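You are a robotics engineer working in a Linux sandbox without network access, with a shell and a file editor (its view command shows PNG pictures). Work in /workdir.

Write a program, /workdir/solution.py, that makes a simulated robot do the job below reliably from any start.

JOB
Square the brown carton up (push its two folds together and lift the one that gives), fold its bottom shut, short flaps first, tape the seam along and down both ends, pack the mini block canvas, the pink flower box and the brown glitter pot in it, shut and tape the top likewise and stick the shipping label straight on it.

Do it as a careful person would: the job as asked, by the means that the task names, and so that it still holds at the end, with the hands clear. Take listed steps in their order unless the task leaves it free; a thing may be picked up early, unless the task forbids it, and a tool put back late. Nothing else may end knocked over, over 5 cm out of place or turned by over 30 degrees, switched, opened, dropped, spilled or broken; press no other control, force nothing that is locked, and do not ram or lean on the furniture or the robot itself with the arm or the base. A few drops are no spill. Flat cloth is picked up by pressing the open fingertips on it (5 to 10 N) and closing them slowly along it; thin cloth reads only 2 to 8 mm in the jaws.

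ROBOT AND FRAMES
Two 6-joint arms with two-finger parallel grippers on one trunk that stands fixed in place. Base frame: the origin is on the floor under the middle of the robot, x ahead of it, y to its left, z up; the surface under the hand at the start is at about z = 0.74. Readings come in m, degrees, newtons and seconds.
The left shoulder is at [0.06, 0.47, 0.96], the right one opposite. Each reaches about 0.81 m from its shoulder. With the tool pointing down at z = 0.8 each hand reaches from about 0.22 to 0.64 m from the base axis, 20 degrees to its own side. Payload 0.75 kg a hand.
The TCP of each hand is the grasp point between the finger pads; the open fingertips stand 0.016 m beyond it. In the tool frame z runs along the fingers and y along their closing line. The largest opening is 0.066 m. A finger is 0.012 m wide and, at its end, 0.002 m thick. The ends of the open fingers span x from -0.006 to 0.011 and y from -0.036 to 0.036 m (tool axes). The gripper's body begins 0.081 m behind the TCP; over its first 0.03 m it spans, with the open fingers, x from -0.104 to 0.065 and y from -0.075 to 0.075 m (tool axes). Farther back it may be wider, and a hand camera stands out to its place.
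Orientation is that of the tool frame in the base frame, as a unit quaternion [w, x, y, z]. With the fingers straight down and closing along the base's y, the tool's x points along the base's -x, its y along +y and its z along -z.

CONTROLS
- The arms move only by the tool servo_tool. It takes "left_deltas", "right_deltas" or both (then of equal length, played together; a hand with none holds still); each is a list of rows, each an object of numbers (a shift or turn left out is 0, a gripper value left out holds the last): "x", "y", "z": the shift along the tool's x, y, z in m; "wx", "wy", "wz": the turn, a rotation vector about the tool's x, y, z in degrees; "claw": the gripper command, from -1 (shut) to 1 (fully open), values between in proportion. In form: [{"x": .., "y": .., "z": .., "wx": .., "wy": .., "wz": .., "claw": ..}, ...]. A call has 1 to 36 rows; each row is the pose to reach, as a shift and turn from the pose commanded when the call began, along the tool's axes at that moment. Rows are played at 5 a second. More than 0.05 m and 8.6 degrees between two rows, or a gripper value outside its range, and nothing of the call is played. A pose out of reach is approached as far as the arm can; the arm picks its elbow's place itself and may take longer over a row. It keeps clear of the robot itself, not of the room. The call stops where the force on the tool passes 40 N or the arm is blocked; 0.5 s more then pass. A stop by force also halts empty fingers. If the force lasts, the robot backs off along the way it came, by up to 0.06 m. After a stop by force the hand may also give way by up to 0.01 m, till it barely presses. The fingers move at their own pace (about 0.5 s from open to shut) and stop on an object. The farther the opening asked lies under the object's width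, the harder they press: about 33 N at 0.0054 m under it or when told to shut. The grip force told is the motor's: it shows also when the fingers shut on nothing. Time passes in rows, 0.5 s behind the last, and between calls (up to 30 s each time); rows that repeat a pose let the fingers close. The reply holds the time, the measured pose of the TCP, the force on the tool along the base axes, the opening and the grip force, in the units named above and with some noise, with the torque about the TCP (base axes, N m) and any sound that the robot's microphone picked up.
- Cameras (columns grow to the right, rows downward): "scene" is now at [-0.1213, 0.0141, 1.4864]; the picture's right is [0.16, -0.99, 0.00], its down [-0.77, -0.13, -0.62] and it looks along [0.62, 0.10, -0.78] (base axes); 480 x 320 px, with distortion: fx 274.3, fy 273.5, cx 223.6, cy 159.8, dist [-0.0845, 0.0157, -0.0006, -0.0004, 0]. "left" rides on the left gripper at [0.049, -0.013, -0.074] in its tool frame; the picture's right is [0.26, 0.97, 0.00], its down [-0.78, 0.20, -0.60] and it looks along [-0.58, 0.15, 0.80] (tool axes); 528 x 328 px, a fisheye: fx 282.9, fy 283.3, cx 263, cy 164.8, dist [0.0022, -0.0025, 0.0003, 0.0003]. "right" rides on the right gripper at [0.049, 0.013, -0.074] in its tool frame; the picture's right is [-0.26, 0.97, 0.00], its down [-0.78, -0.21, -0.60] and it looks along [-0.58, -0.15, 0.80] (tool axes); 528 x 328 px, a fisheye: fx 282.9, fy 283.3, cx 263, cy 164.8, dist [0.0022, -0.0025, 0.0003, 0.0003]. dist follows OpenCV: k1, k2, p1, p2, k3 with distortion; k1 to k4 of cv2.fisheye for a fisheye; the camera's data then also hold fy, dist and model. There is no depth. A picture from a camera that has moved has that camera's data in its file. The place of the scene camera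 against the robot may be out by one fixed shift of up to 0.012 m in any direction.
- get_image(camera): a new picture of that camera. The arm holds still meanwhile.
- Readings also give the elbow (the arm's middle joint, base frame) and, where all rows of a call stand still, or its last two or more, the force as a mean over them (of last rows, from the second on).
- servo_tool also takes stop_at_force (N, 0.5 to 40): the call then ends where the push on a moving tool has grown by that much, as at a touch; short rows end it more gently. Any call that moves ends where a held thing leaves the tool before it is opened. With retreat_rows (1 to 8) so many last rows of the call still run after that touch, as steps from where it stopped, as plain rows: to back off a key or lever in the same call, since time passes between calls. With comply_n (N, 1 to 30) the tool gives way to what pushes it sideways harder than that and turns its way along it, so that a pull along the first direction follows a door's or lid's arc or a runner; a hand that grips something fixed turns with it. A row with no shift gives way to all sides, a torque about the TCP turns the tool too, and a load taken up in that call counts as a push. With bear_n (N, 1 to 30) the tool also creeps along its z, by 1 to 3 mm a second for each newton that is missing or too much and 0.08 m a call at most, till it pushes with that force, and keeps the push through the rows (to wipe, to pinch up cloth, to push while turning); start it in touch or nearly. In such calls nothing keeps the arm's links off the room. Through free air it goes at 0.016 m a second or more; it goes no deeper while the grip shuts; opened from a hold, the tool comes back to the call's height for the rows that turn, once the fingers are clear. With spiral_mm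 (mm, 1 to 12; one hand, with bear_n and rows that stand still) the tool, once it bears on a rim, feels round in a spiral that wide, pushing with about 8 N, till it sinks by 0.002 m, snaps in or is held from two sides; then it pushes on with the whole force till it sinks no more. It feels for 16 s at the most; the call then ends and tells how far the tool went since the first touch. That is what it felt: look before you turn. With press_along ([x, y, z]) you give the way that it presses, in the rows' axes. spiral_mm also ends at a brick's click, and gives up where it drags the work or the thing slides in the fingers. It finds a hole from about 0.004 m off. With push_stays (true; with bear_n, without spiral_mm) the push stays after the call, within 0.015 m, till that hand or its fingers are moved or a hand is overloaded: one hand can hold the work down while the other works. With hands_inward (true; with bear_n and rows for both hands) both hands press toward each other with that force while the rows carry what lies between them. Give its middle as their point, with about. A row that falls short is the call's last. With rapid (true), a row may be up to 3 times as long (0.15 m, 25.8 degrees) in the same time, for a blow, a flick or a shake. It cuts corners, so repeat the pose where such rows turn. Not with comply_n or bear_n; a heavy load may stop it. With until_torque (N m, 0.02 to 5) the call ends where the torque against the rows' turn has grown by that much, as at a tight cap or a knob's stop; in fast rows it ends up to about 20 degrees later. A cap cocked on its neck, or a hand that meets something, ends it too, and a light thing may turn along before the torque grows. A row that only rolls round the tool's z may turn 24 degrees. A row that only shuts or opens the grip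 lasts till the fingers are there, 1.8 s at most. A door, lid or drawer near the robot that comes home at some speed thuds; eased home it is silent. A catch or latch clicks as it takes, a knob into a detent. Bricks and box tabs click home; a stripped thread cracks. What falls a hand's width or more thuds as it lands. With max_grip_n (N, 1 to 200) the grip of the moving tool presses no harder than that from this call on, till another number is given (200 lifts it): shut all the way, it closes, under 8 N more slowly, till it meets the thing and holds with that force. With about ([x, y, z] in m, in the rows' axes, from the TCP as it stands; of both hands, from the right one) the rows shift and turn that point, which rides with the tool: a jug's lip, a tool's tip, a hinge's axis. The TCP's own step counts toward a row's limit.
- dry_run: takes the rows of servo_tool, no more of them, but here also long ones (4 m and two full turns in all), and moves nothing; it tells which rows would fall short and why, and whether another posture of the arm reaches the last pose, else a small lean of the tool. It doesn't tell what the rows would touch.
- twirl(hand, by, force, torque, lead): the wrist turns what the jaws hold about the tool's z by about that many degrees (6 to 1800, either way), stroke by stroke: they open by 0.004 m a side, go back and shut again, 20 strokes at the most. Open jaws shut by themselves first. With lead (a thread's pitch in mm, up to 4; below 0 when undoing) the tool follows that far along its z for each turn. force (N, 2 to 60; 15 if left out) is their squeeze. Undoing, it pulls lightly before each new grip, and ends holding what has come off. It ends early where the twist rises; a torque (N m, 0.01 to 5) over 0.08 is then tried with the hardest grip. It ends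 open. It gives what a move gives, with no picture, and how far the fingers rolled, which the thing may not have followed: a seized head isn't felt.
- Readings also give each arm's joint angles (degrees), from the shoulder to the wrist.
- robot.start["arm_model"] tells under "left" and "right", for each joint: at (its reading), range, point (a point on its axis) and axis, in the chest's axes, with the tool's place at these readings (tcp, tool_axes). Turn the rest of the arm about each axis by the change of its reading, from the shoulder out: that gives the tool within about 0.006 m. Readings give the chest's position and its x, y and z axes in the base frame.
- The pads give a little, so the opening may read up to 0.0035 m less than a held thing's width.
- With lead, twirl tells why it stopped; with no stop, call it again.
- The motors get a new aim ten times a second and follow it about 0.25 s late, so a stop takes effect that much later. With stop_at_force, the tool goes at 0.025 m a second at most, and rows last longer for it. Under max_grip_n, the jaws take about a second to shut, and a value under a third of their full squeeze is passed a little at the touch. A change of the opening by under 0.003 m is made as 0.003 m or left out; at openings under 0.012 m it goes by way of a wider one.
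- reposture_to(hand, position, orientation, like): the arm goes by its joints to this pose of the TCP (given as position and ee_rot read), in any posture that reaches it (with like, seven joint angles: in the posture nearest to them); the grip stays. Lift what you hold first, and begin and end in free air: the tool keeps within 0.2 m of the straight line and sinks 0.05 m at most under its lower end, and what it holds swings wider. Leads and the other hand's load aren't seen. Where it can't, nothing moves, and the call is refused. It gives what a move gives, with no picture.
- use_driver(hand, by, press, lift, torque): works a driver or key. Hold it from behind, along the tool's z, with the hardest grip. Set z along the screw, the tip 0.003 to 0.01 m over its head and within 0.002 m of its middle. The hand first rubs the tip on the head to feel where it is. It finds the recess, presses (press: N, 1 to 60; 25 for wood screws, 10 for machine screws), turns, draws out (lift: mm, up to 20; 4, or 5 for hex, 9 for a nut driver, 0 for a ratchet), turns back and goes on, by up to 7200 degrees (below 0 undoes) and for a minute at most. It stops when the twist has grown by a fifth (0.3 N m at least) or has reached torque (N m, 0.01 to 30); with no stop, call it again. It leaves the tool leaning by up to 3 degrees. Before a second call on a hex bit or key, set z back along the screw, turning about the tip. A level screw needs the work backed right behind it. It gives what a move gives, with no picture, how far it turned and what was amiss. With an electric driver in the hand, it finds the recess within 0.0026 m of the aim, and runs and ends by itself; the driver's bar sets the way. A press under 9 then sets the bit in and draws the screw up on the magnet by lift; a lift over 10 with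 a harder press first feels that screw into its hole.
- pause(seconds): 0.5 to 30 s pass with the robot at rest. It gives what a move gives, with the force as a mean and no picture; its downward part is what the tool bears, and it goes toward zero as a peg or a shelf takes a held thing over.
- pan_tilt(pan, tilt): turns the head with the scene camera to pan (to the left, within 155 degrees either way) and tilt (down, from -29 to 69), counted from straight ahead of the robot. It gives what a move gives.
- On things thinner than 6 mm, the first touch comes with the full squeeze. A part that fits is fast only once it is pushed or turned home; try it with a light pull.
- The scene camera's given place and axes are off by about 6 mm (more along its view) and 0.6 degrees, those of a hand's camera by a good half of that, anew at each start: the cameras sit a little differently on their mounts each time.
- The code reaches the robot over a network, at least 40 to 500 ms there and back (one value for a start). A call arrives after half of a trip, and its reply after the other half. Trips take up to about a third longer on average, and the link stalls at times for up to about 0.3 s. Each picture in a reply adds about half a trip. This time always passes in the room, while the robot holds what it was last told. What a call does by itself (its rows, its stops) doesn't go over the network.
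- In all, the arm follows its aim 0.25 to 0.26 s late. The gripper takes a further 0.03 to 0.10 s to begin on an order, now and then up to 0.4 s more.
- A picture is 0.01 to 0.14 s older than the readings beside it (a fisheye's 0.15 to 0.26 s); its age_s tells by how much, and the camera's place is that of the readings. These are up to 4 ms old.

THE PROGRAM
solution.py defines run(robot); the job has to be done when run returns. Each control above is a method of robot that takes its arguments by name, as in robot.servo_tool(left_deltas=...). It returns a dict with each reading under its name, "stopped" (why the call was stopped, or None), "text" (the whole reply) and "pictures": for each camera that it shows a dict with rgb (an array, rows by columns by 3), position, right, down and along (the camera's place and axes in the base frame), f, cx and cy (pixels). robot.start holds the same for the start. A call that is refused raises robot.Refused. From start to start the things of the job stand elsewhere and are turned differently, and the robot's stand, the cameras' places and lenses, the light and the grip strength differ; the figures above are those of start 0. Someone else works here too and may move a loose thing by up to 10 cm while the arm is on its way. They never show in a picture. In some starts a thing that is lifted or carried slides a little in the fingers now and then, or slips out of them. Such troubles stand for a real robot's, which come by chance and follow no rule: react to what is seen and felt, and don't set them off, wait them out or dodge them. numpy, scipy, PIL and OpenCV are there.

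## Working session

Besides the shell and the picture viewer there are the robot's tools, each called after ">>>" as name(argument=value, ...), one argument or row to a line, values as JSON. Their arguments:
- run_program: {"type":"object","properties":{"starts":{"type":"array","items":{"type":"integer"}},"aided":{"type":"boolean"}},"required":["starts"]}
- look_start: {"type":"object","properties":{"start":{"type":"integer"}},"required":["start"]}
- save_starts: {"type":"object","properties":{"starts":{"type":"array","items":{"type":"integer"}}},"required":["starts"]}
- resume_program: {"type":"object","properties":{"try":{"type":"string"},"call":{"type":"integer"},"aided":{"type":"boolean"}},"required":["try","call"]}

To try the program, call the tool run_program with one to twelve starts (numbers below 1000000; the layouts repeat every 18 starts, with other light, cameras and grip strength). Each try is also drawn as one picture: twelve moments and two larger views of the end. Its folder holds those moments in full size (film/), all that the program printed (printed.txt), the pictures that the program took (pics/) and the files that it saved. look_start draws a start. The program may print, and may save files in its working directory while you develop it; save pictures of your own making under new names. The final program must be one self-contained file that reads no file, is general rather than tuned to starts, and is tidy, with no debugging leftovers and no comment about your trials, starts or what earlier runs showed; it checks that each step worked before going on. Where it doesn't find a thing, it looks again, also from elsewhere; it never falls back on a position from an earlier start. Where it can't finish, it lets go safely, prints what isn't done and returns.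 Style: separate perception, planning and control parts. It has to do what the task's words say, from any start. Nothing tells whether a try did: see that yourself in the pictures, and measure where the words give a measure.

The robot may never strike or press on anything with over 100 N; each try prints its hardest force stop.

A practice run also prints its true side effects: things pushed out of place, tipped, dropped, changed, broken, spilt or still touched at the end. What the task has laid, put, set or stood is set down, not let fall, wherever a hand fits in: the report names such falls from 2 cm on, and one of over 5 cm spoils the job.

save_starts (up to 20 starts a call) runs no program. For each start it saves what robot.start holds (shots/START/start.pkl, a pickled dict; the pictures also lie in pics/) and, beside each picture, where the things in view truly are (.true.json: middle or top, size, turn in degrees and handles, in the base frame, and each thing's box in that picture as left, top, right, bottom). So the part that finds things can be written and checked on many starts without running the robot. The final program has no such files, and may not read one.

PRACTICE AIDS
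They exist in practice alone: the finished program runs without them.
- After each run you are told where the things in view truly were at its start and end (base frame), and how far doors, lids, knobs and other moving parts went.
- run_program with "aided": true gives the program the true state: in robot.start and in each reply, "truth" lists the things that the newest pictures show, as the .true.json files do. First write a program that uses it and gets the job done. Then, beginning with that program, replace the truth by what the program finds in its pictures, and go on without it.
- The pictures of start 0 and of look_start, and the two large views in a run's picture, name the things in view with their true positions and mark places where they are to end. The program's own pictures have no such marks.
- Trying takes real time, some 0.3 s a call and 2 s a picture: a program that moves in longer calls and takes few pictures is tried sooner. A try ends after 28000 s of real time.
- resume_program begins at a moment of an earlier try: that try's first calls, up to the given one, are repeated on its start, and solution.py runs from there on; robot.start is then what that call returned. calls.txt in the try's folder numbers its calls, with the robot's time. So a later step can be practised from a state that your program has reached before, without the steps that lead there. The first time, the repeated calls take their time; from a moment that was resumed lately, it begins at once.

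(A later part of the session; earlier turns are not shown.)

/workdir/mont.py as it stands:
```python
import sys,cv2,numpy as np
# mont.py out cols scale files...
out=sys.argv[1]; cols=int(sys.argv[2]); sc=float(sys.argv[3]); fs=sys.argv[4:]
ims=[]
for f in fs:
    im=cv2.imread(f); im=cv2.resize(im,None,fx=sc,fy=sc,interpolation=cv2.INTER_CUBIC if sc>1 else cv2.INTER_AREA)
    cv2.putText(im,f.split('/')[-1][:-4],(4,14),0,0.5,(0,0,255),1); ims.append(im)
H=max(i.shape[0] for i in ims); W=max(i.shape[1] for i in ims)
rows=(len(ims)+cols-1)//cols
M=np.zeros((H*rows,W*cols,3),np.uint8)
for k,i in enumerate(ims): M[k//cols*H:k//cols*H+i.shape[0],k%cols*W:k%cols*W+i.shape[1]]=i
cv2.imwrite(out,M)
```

View /workdir/v/a.png

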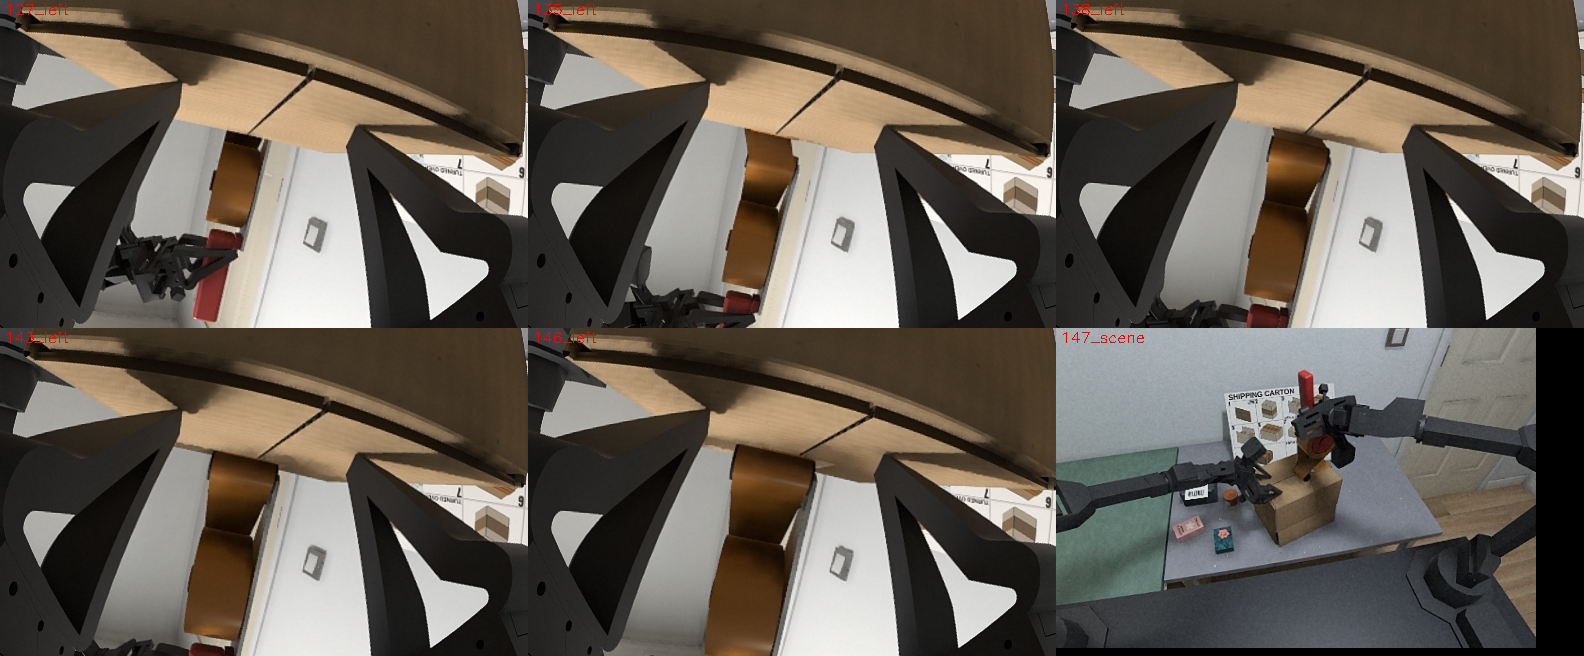

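```bash
cd /workdir; cat src/base.py
```

```text
import copy
import math
from collections import namedtuple
import numpy as np
import cv2
from scipy.spatial.transform import Rotation as Rot
from scipy.optimize import least_squares

HANDS = ("left", "right")
SIDE = {"left": 1.0, "right": -1.0}
X, Y, Z = np.eye(3)
ZERO = np.zeros(3)
Pose = namedtuple("Pose", "p R claw push", defaults=(None, ZERO))


def vec(*a):
    return np.array(a, float)


def unit(v):
    v = np.asarray(v, float)
    return v / (np.linalg.norm(v) + 1e-12)


def rot(axis, deg):
    return cv2.Rodrigues(unit(axis) * math.radians(deg))[0]


def rotvec(R):
    return Rot.from_matrix(R).as_rotvec()


def from_rotvec(w):
    return cv2.Rodrigues(np.asarray(w, float))[0]


def wrap(deg, period=360.0):
    return (deg + period / 2) % period - period / 2


def heading(deg):
    return vec(math.cos(math.radians(deg)), math.sin(math.radians(deg)), 0)


def frame(z, y):
    """Tool axes with the fingers along z, closing as nearly along y as they can."""
    z = unit(z)
    y = unit(np.asarray(y, float) - z * np.dot(y, z))
    return np.column_stack([np.cross(y, z), y, z])


def tool(yaw, lean=0.0, roll=0.0):
    """Fingers leaning from straight down towards the heading yaw, rolled about themselves."""
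    return rot(Z, yaw) @ rot(Y, -lean) @ np.diag([-1.0, 1.0, -1.0]) @ rot(Z, roll)


def pieces(a, b, step, turn):
    """Into how many steps the way between two poses has to be split."""
    angle = math.degrees(np.linalg.norm(rotvec(a[1].T @ b[1])))
    return max(1, math.ceil(max(np.linalg.norm(b[0] - a[0]) / step, angle / turn) - 0.01))


def between(a, b, t):
    return a[0] + (b[0] - a[0]) * t, a[1] @ from_rotvec(rotvec(a[1].T @ b[1]) * t)


def shifted(pose, by):
    return pose._replace(p=pose.p + by, push=ZERO)


def claw_for(gap):
    return gap / 0.033 - 1


def bearing(v):
    return math.degrees(math.atan2(v[1], v[0]))


class Kin:
    """Kinematics of one arm; joints are waist, shoulder, elbow, forearm roll, wrist bend, wrist roll."""
    UPPER, FORE, HAND = vec(0.05955, 0, 0.3), 0.3, 0.1998
    LOW = vec(-175, -104, 2, -175, -105, -175)
    HIGH = vec(175, 70, 178, 175, 126, 175)
    TOOL = np.array([[0, 0, 1.0], [0, 1, 0], [-1, 0, 0]])

    def __init__(self, hand):
        self.s = SIDE[hand]
        self.shoulder = vec(0.06, 0.47 * self.s, 0.96)

    def chain(self, q):
        s = self.s
        R0 = rot(Z, -s * q[0])
        R1 = R0 @ rot(Y, q[1])
        elbow = self.shoulder + R1 @ self.UPPER
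        R2 = R1 @ rot(Y, q[2] - 90)
        wrist = elbow + R2[:, 0] * self.FORE
        R3 = R2 @ rot(X, -s * q[3])
        R4 = R3 @ rot(Y, q[4])
        R5 = R4 @ rot(X, -s * q[5])
        axes = [-s * Z, R0[:, 1], R0[:, 1], -s * R2[:, 0], R3[:, 1], -s * R4[:, 0]]
        points = [self.shoulder, self.shoulder, elbow, wrist, wrist, wrist]
        return wrist + R5[:, 0] * self.HAND, R5 @ self.TOOL, np.array(points), np.array(axes)

    def fk(self, q):
        return self.chain(q)[:2]

    def jacobian(self, q):
        p, _, points, axes = self.chain(q)
        return np.vstack([np.cross(axes, p - points).T, axes.T])

    def ik(self, p, R, near=None):
        """Joint angles for a pose, and by how many degrees they stay inside their ranges."""
        s = self.s
        w = p - R[:, 2] * self.HAND - self.shoulder
        r, d, a = math.hypot(w[0], w[1]), np.linalg.norm(w), np.linalg.norm(self.UPPER)
        off = math.degrees(math.atan2(self.UPPER[0], self.UPPER[2]))
        c1 = (a * a + d * d - self.FORE ** 2) / (2 * a * d)
        c2 = (d * d - a * a - self.FORE ** 2) / (2 * a * self.FORE)
        q0 = -s * math.degrees(math.atan2(w[1], w[0]))
        q1 = math.degrees(math.atan2(r, w[2]) - math.acos(np.clip(c1, -1, 1))) - off
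        q2 = math.degrees(math.acos(np.clip(c2, -1, 1))) + off
        M = (rot(Z, -s * q0) @ rot(Y, q1 + q2 - 90)).T @ R @ self.TOOL.T
        b = math.degrees(math.acos(np.clip(M[0, 0], -1, 1)))
        a3 = math.degrees(math.atan2(M[1, 0], -M[2, 0]))
        a5 = math.degrees(math.atan2(M[0, 1], M[0, 2]))
        options = [vec(q0, q1, q2, wrap(-s * a3 + k), b * (1 - k / 90), wrap(-s * a5 + k)) for k in (0, 180)]
        if near is None:
            q = min(options, key=lambda o: abs(o[3]))
        else:
            for o in options:
                o[[3, 5]] = near[[3, 5]] + wrap(o[[3, 5]] - near[[3, 5]])
            q = min(options, key=lambda o: np.abs(o - near).sum())
        return q, self.margin(q) - 500 * max(0.0, c2 - 1)

    def margin(self, q):
        return min((q - self.LOW).min(), (self.HIGH - q).min(), q[2] - 20)

    def weight(self, q):
        """The torque of the arm's own weight on each joint."""
        p, _, points, axes = self.chain(q)
        links = [(0.8, (points[1] + points[2]) / 2, 2), (0.7, (points[2] + points[3]) / 2, 4), (0.9, (points[3] + p) / 2, 5)]
        return sum((np.cross(c - points, -9.81 * m * Z) * axes).sum(1) * (np.arange(6) < n) for m, c, n in links)


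class View:
    """One picture with its lens and place."""

    def __init__(self, pic):
        self.rgb = np.asarray(pic["rgb"])
        self.p = np.array(pic["position"], float)
        u, _, vt = np.linalg.svd(np.column_stack([pic["right"], pic["down"], pic["along"]]))
        self.R = u @ vt
        self.f = vec(pic["f"], pic.get("fy", pic["f"]))
        self.c = vec(pic["cx"], pic["cy"])
        self.dist = np.array(pic.get("dist", np.zeros(5)), float)
        self.fisheye = pic.get("model") == "fisheye"

    def placed(self, p, R):
        view = copy.copy(self)
        view.p, view.R = p, R
        return view

    def moved(self, x):
        """The same picture with the camera shifted by x[:3] and turned by x[3:] (base axes)."""
        return self.placed(self.p + x[:3], from_rotvec(x[3:]) @ self.R)

    def on_hand(self, kin, q, offset, mount):
        """The same picture from a hand whose joints and camera mount are off by so much."""
        (p0, R0), (p, R) = kin.fk(q), kin.fk(q + offset)
        return self.placed(p + R @ (R0.T @ (self.p - p0) + mount[:3]), R @ from_rotvec(mount[3:]) @ R0.T @ self.R)

    def project(self, P):
        P = np.asarray(P, float)
        c = (P.reshape(-1, 3) - self.p) @ self.R
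        k = self.dist
        if self.fisheye:
            r = np.hypot(c[:, 0], c[:, 1]) + 1e-12
            t = np.arctan2(r, c[:, 2])
            t2 = t * t
            xy = c[:, :2] * (t * (1 + t2 * (k[0] + t2 * (k[1] + t2 * (k[2] + t2 * k[3])))) / r)[:, None]
        else:
            x, y = (c[:, :2] / np.maximum(c[:, 2:], 1e-3)).T
            r2 = np.minimum(x * x + y * y, 2.5)
            g = 1 + r2 * (k[0] + r2 * (k[1] + r2 * k[4]))
            xy = np.column_stack([x * g + 2 * k[2] * x * y + k[3] * (r2 + 2 * x * x),
                                  y * g + k[2] * (r2 + 2 * y * y) + 2 * k[3] * x * y])
        return (xy * self.f + self.c).reshape(P.shape[:-1] + (2,))

    def rays(self, uv):
        uv = np.asarray(uv, float)
        K = np.array([[self.f[0], 0, self.c[0]], [0, self.f[1], self.c[1]], [0, 0, 1]])
        pts = uv.reshape(-1, 1, 2)
        undo = cv2.fisheye.undistortPoints if self.fisheye else cv2.undistortPoints
        xy = undo(pts, K, self.dist).reshape(-1, 2)
        d = np.column_stack([xy, np.ones(len(xy))]) @ self.R.T
        return (d / np.linalg.norm(d, axis=1, keepdims=True)).reshape(uv.shape[:-1] + (3,))

    def on_plane(self, uv, level, normal=Z):
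        d = self.rays(uv)
        return self.p + d * ((level - self.p @ normal) / (d @ normal))[..., None]
```

```bash
cd /workdir; cat src/bot.py; cat exp/dbg.py; cat t.sh show.sh
```

```text
class Unreachable(Exception):
    pass


class Bot:
    """Moves the hands through true poses in the base frame, making up for the give, sag and friction of the joints."""
    GIVE = vec(0.8, 0.29, 0.3, 1.0, 1.3, 5.4)
    SAG = vec(0, 0.156, 0.12, 0.6, 0.45, 0)
    FRICTION = vec(0.17, 0.08, 0.33, 0.15, 0.17, 0.12)
    LOADED_FRICTION = vec(0, 0.1, 0, 0, 0, 0)

    def __init__(self, robot):
        self.robot = robot
        self.now = dict(robot.start)
        self.kin = {h: Kin(h) for h in HANDS}
        self.offset = {h: np.zeros(6) for h in HANDS}
        self.mount = {h: np.zeros(6) for h in HANDS}
        self.head = np.zeros(6)
        self.heard = ""
        self.command, self.goal, self.slide, self.push, self.burden = {}, {}, {}, {}, {}
        for h in HANDS:
            self.carry(h)
            self.resync(h)

    def carry(self, hand, weight=0.0, centre=ZERO, contact=ZERO):
        """Tells what the hand holds: its weight, its centre and the point that pushes (tool axes)."""
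        self.burden[hand] = weight, centre, contact

    def told(self, hand):
        w, x, y, z = self.now[hand + "_ee_rot"]
        return np.array(self.now[hand + "_position"], float), Rot.from_quat([x, y, z, w]).as_matrix()

    def joints(self, hand):
        near = np.array(self.now[hand + "_joint angles"], float)[[0, 1, 3, 4, 5, 6]]
        q = self.kin[hand].ik(*self.told(hand), near)[0]
        return q if np.abs(q - near).max() < 0.5 else near

    def read(self, hand):
        return Pose(*self.kin[hand].fk(self.joints(hand) + self.offset[hand]))

    def aimed_joints(self, hand):
        return self.goal[hand] + self.offset[hand]

    def aim(self, hand):
        return Pose(*self.kin[hand].fk(self.aimed_joints(hand)), None, self.push[hand])

    def force(self, hand):
        return np.array(self.now[hand + "_ft_force"], float)

    def gap(self, hand):
        return self.now[hand + "_finger_gap"]

    def resync(self, hand):
        """Works out the commanded joint angles from the readings and the load on the motors."""
        q = self.joints(hand)
        _, _, points, axes = self.kin[hand].chain(q)
        load = np.r_[np.cross(axes, points[3] - points)[:3] @ self.force(hand), axes[3:] @ self.now[hand + "_ft_torque"]]
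        self.command[hand] = q - self.GIVE * load - self.SAG * self.kin[hand].weight(q)
        self.goal[hand], self.slide[hand], self.push[hand] = q, np.zeros(6), ZERO

    def commands(self, hand, track):
        """For each row: the joint command, its goal, the way the joints slide and the push."""
        last, slide, out = self.goal[hand], self.slide[hand], []
        held, centre, contact = self.burden[hand]
        for q, _, push in track:
            q = q - self.offset[hand]
            p, R, points, axes = self.kin[hand].chain(q)
            effort = np.cross(axes, p + R @ contact - points) @ push + np.cross(axes, p + R @ centre - points) @ Z * held
            weight = self.kin[hand].weight(q)
            slide, last = np.clip(slide + (q - last) / 0.2, -1, 1), q
            friction = slide * (self.FRICTION + self.LOADED_FRICTION * abs(weight))
            out.append((q - self.SAG * weight + self.GIVE * effort + friction, q, slide, push))
        return out

    def call(self, name, **arguments):
        reply = getattr(self.robot, name)(**arguments)
        self.heard += "".join(line for line in reply["text"].splitlines() if line.startswith("heard"))
        self.now.update(reply)

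    def look(self, camera):
        self.call("get_image", camera=camera)
        view = View(self.now["pictures"][camera])
        if camera == "scene":
            return view.moved(self.head)
        return view.on_hand(self.kin[camera], self.joints(camera), self.offset[camera], self.mount[camera])

    def play(self, tracks, **options):
        """tracks: hand -> (true joint angles, claw, push) for each row. Returns why it stopped, or None."""
        commands = {h: self.commands(h, t) for h, t in tracks.items()}
        poses = {h: [self.kin[h].fk(c[0]) for c in commands[h]] for h in tracks}
        n, i = len(next(iter(tracks.values()))), 0
        while i < n:
            origin = {h: self.kin[h].fk(self.command[h]) for h in tracks}
            rows, j = {h: [] for h in tracks}, i
            while j < n and len(rows[next(iter(tracks))]) < 32:
                if j > i and any(np.linalg.norm(rotvec(origin[h][1].T @ poses[h][j][1])) > 2.0 for h in tracks):
                    break
                legs = {h: (poses[h][j - 1] if j > i else origin[h], poses[h][j]) for h in tracks}
                parts = max(pieces(a, b, 0.049, 8.4) for a, b in legs.values())
                for h, (a, b) in legs.items():
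                    rows[h] += [self.row(origin[h], between(a, b, (k + 1) / parts), tracks[h][j][1]) for k in range(parts)]
                j += 1
            self.call("servo_tool", **{h + "_deltas": r for h, r in rows.items()}, **options)
            if self.now["stopped"]:
                for h in tracks:
                    self.resync(h)
                return self.now["stopped"]
            for h in tracks:
                self.command[h], self.goal[h], self.slide[h], self.push[h] = commands[h][j - 1]
            i = j
        return None

    @staticmethod
    def row(origin, pose, claw):
        values = np.r_[origin[1].T @ (pose[0] - origin[0]), np.degrees(rotvec(origin[1].T @ pose[1]))]
        row = dict(zip(("x", "y", "z", "wx", "wy", "wz"), map(float, values)))
        return row if claw is None else dict(row, claw=float(claw))

    def solve(self, hand, pose, near):
        q, margin = self.kin[hand].ik(pose[0], pose[1], near)
        if self.kin[hand].margin(q - self.offset[hand]) < 1.0 or margin < -8:
            raise Unreachable(f"the {hand} hand does not reach {np.round(pose[0], 3)} (joints {np.round(q)})")
        return q

    def move(self, step=0.027, turn=6.0, hold=0, options=None, **ways):
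        """ways: hand -> pose or list of poses, joined by straight lines; both hands pass their n-th poses together."""
        ways = {h: [self.aim(h)] + (w if isinstance(w, list) else [w]) for h, w in ways.items()}
        tracks = {h: [] for h in ways}
        last = {h: self.aimed_joints(h) for h in ways}
        for k in range(1, len(next(iter(ways.values())))):
            n = max(max(pieces(w[k - 1], w[k], step, turn), math.ceil(np.linalg.norm(w[k].push - w[k - 1].push) / 3))
                    for w in ways.values())
            for h, w in ways.items():
                for t in np.arange(1, n + 1) / n:
                    pose = between(w[k - 1], w[k], t)
                    last[h] = self.solve(h, pose, last[h])
                    tracks[h].append((last[h], w[k].claw, w[k - 1].push * (1 - t) + w[k].push * t))
        for track in tracks.values():
            track += [track[-1]] * hold
        return self.play(tracks, **(options or {}))

    def grip(self, hand, claw, rows=3, **options):
        return self.play({hand: [(self.aimed_joints(hand), claw, self.push[hand])] * rows}, **options)

    def posture(self, hand, poses):
        """Joint angles at the first pose from which all the poses can be passed best, and their margin."""
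        kin, best = self.kin[hand], []
        first = kin.ik(*poses[0][:2])[0]
        for q in (first, vec(*first[:3], wrap(first[3] + 180), -first[4], wrap(first[5] + 180))):
            track, worst = [q], 1e3
            for a, b in zip(poses[:1] + poses, poses):
                n = pieces(a, b, 0.04, 10)
                for t in np.arange(1, n + 1) / n:
                    q, margin = kin.ik(*between(a, b, t), track[-1])
                    margin = min(margin, kin.margin(q - self.offset[hand]))
                    worst = min(worst, margin, 45 - np.abs(q - track[-1]).max())
                    track.append(q)
            best.append((min(worst, 15) - 0.01 * np.abs(track[1] - self.aimed_joints(hand)).max(), worst, track[1]))
        _, margin, q = max(best, key=lambda o: o[0])
        return q, margin

    def travel(self, **goals):
        """Goes by the joints, through free air; goals: hand -> (joint angles, claw)."""
        starts, n = {h: self.aimed_joints(h) for h in goals}, 2
        for h, (q, _) in goals.items():
            poses = [self.kin[h].fk(starts[h] + (q - starts[h]) * t) for t in np.linspace(0, 1, 21)]
            for a, b in zip(poses, poses[1:]):
                n = max(n, 20 * np.linalg.norm(b[0] - a[0]) / 0.04, 20 * np.degrees(np.linalg.norm(rotvec(a[1].T @ b[1]))) / 7.5)
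            n = max(n, np.abs(q - starts[h]).max() / 8)
        n = math.ceil(n)
        return self.play({h: [(starts[h] + (q - starts[h]) * k / n, claw, ZERO) for k in range(1, n + 1)]
                          for h, (q, claw) in goals.items()})

    def approach(self, **ways):
        """Travels to the first poses of these ways, in postures that suit the whole of them."""
        goals = {}
        for h, poses in ways.items():
            q, margin = self.posture(h, poses)
            if margin < 0:
                raise Unreachable(f"the {h} hand cannot go its way from {np.round(poses[0][0], 3)} ({margin:.0f})")
            goals[h] = q, poses[0].claw
        return self.travel(**goals)
import pickle, builtins
np.set_printoptions(precision=3, suppress=True, linewidth=200)
_LOG = open("log.txt", "w")
def print(*a):
    builtins.print(*a, file=_LOG, flush=True)
def st(b, tag="", hands=HANDS):
    s = f"[{tag}] t={b.now['time']} n={getattr(b.robot,'n',0)}" + (f" STOP={b.now['stopped'][:90]}" if b.now['stopped'] else "")
    for h in hands:
        p, R = b.read(h)[:2]; a = b.aim(h)
        s += f" | {h[0]} p{p} e{np.round((p-a[0])*1000)} r{np.round(np.degrees(rotvec(R@a[1].T)),1)} F{b.force(h)} g{b.gap(h)}"
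    print(s,b.heard); b.heard=''
def tr(b, keys=("carton",)):
    out = []
    for t in b.now.get("truth", []):
        if any(k in t["name"] for k in keys) and 'leaflet' not in t['name'] and 'inside' not in t['name']:
            n = t["name"].replace("brown carton", "").replace(" flap","").replace("bottom","B").replace("top","T")
            if "now" in t: out.append(f"{n}={t['now']:.0f}")
            else: out.append(f"{n}@{t.get('centre', t.get('top'))} y{t.get('yaw')} t{t.get('tilt')}")
    print("   ", ";".join(sorted(out)))
def truth(b, name):
    for t in b.now.get("truth", []):
        if t["name"] == name: return t
class Rec:
    """wraps the robot, records all replies"""
    def __init__(self, robot):
        self.r = robot; self.start = robot.start; self.Refused = robot.Refused; self.log = []; self.bot = None
        self.f = open("rec.pkl", "wb"); self.n = 0
        pickle.dump(("start", {}, robot.start), self.f)
    def __getattr__(self, name):
        fn = getattr(self.r, name)
        def call(**k):
            out = fn(**k); self.n += 1
            pickle.dump((name, k, out), self.f); self.f.flush()
            return out
        return call
    def note(self, *a):
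        pickle.dump(("note", {}, a), self.f); self.f.flush()

CAL={0:{'left':[1.68,0.79,-0.61,-5.86,0.04,-0.13,-2.79,2.72,3.59,-0.51,-0.17,-0.01],'right':[0.4,0.65,-1.22,-1.56,2.09,4.56,0.28,2.88,1.43,0.19,0.01,0]},
9:{'left':[-0.91,-0.98,1.13,2.56,-0.78,0.87,-2.02,-0.87,-0.46,0.02,-0.24,0.01],'right':[0.63,-0.28,0.62,-1.14,-1.45,-2.31,-4.31,0.33,-2.78,-0.19,0.05,-0.02]}}
def mkbot(robot,start=9):
    b=Bot(Rec(robot))
    for h in HANDS:
        x=np.array(CAL[start][h]); b.offset[h]=x[:6]; b.mount[h]=np.r_[x[6:9]/1000,np.radians(x[9:])]
    return b
def see(b,*cams,keys=("carton",)):
    T={}
    for c in cams:
        b.look(c); T.update({t['name']:t for t in b.now.get('truth',[])})
    b.now['truth']=list(T.values()); tr(b,keys)
def snd(b):
    for l in b.now['text'].split('\n'):
        if not l.startswith(('left','right','chest','head','time','truth')): print('   TXT',l[:200])
def tip(p,R,off,claw=None,push=ZERO): return Pose(p-R@vec(*off),R,claw,push)
def fake(b): return b.robot.r.__class__.__name__=='Fake'
def ang(b,cam='scene'):
    if fake(b): return 90
    b.look(cam); c=truth(b,'brown carton'); w=truth(b,'brown carton left wall') or truth(b,'brown carton back wall')
    print('    wall',w and w['now'],c and (c['centre'],c['yaw'],c['tilt'])); return w and (w['now'] if 'left' in w['name'] else 180-w['now'])
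_play=Bot.play
def _logged(self,tracks,**o):
    s=_play(self,tracks,**o)
    if not s and hasattr(self.robot,'note'):
        for h in tracks: self.robot.note('joint',h,self.command[h],self.goal[h],self.slide[h],self.joints(h),self.force(h),self.gap(h),self.push[h],self.burden[h])
    return s
Bot.play=_logged
#!/bin/bash
cd /workdir; ./build.sh exp/dbg.py exp/gun.py exp/box.py "$@"
#!/bin/bash
# show.sh [cols] [scale] [skip]: log of the last run, montage of its pictures into v/a.png
cd /workdir; R=$(ls -d runs/* | sort -t/ -k2 -n | tail -1); echo $R; cut -c1-260 $R/log.txt | sed "s/ res 0.00[0-9]*//; s/\[\]//"; tail -4 $R/printed.txt | cut -c1-200
rm -f v/a.png; python3 mont.py v/a.png ${1:-3} ${2:-1} $(ls $R/pics/*.png | tail -n +${3:-4})
```

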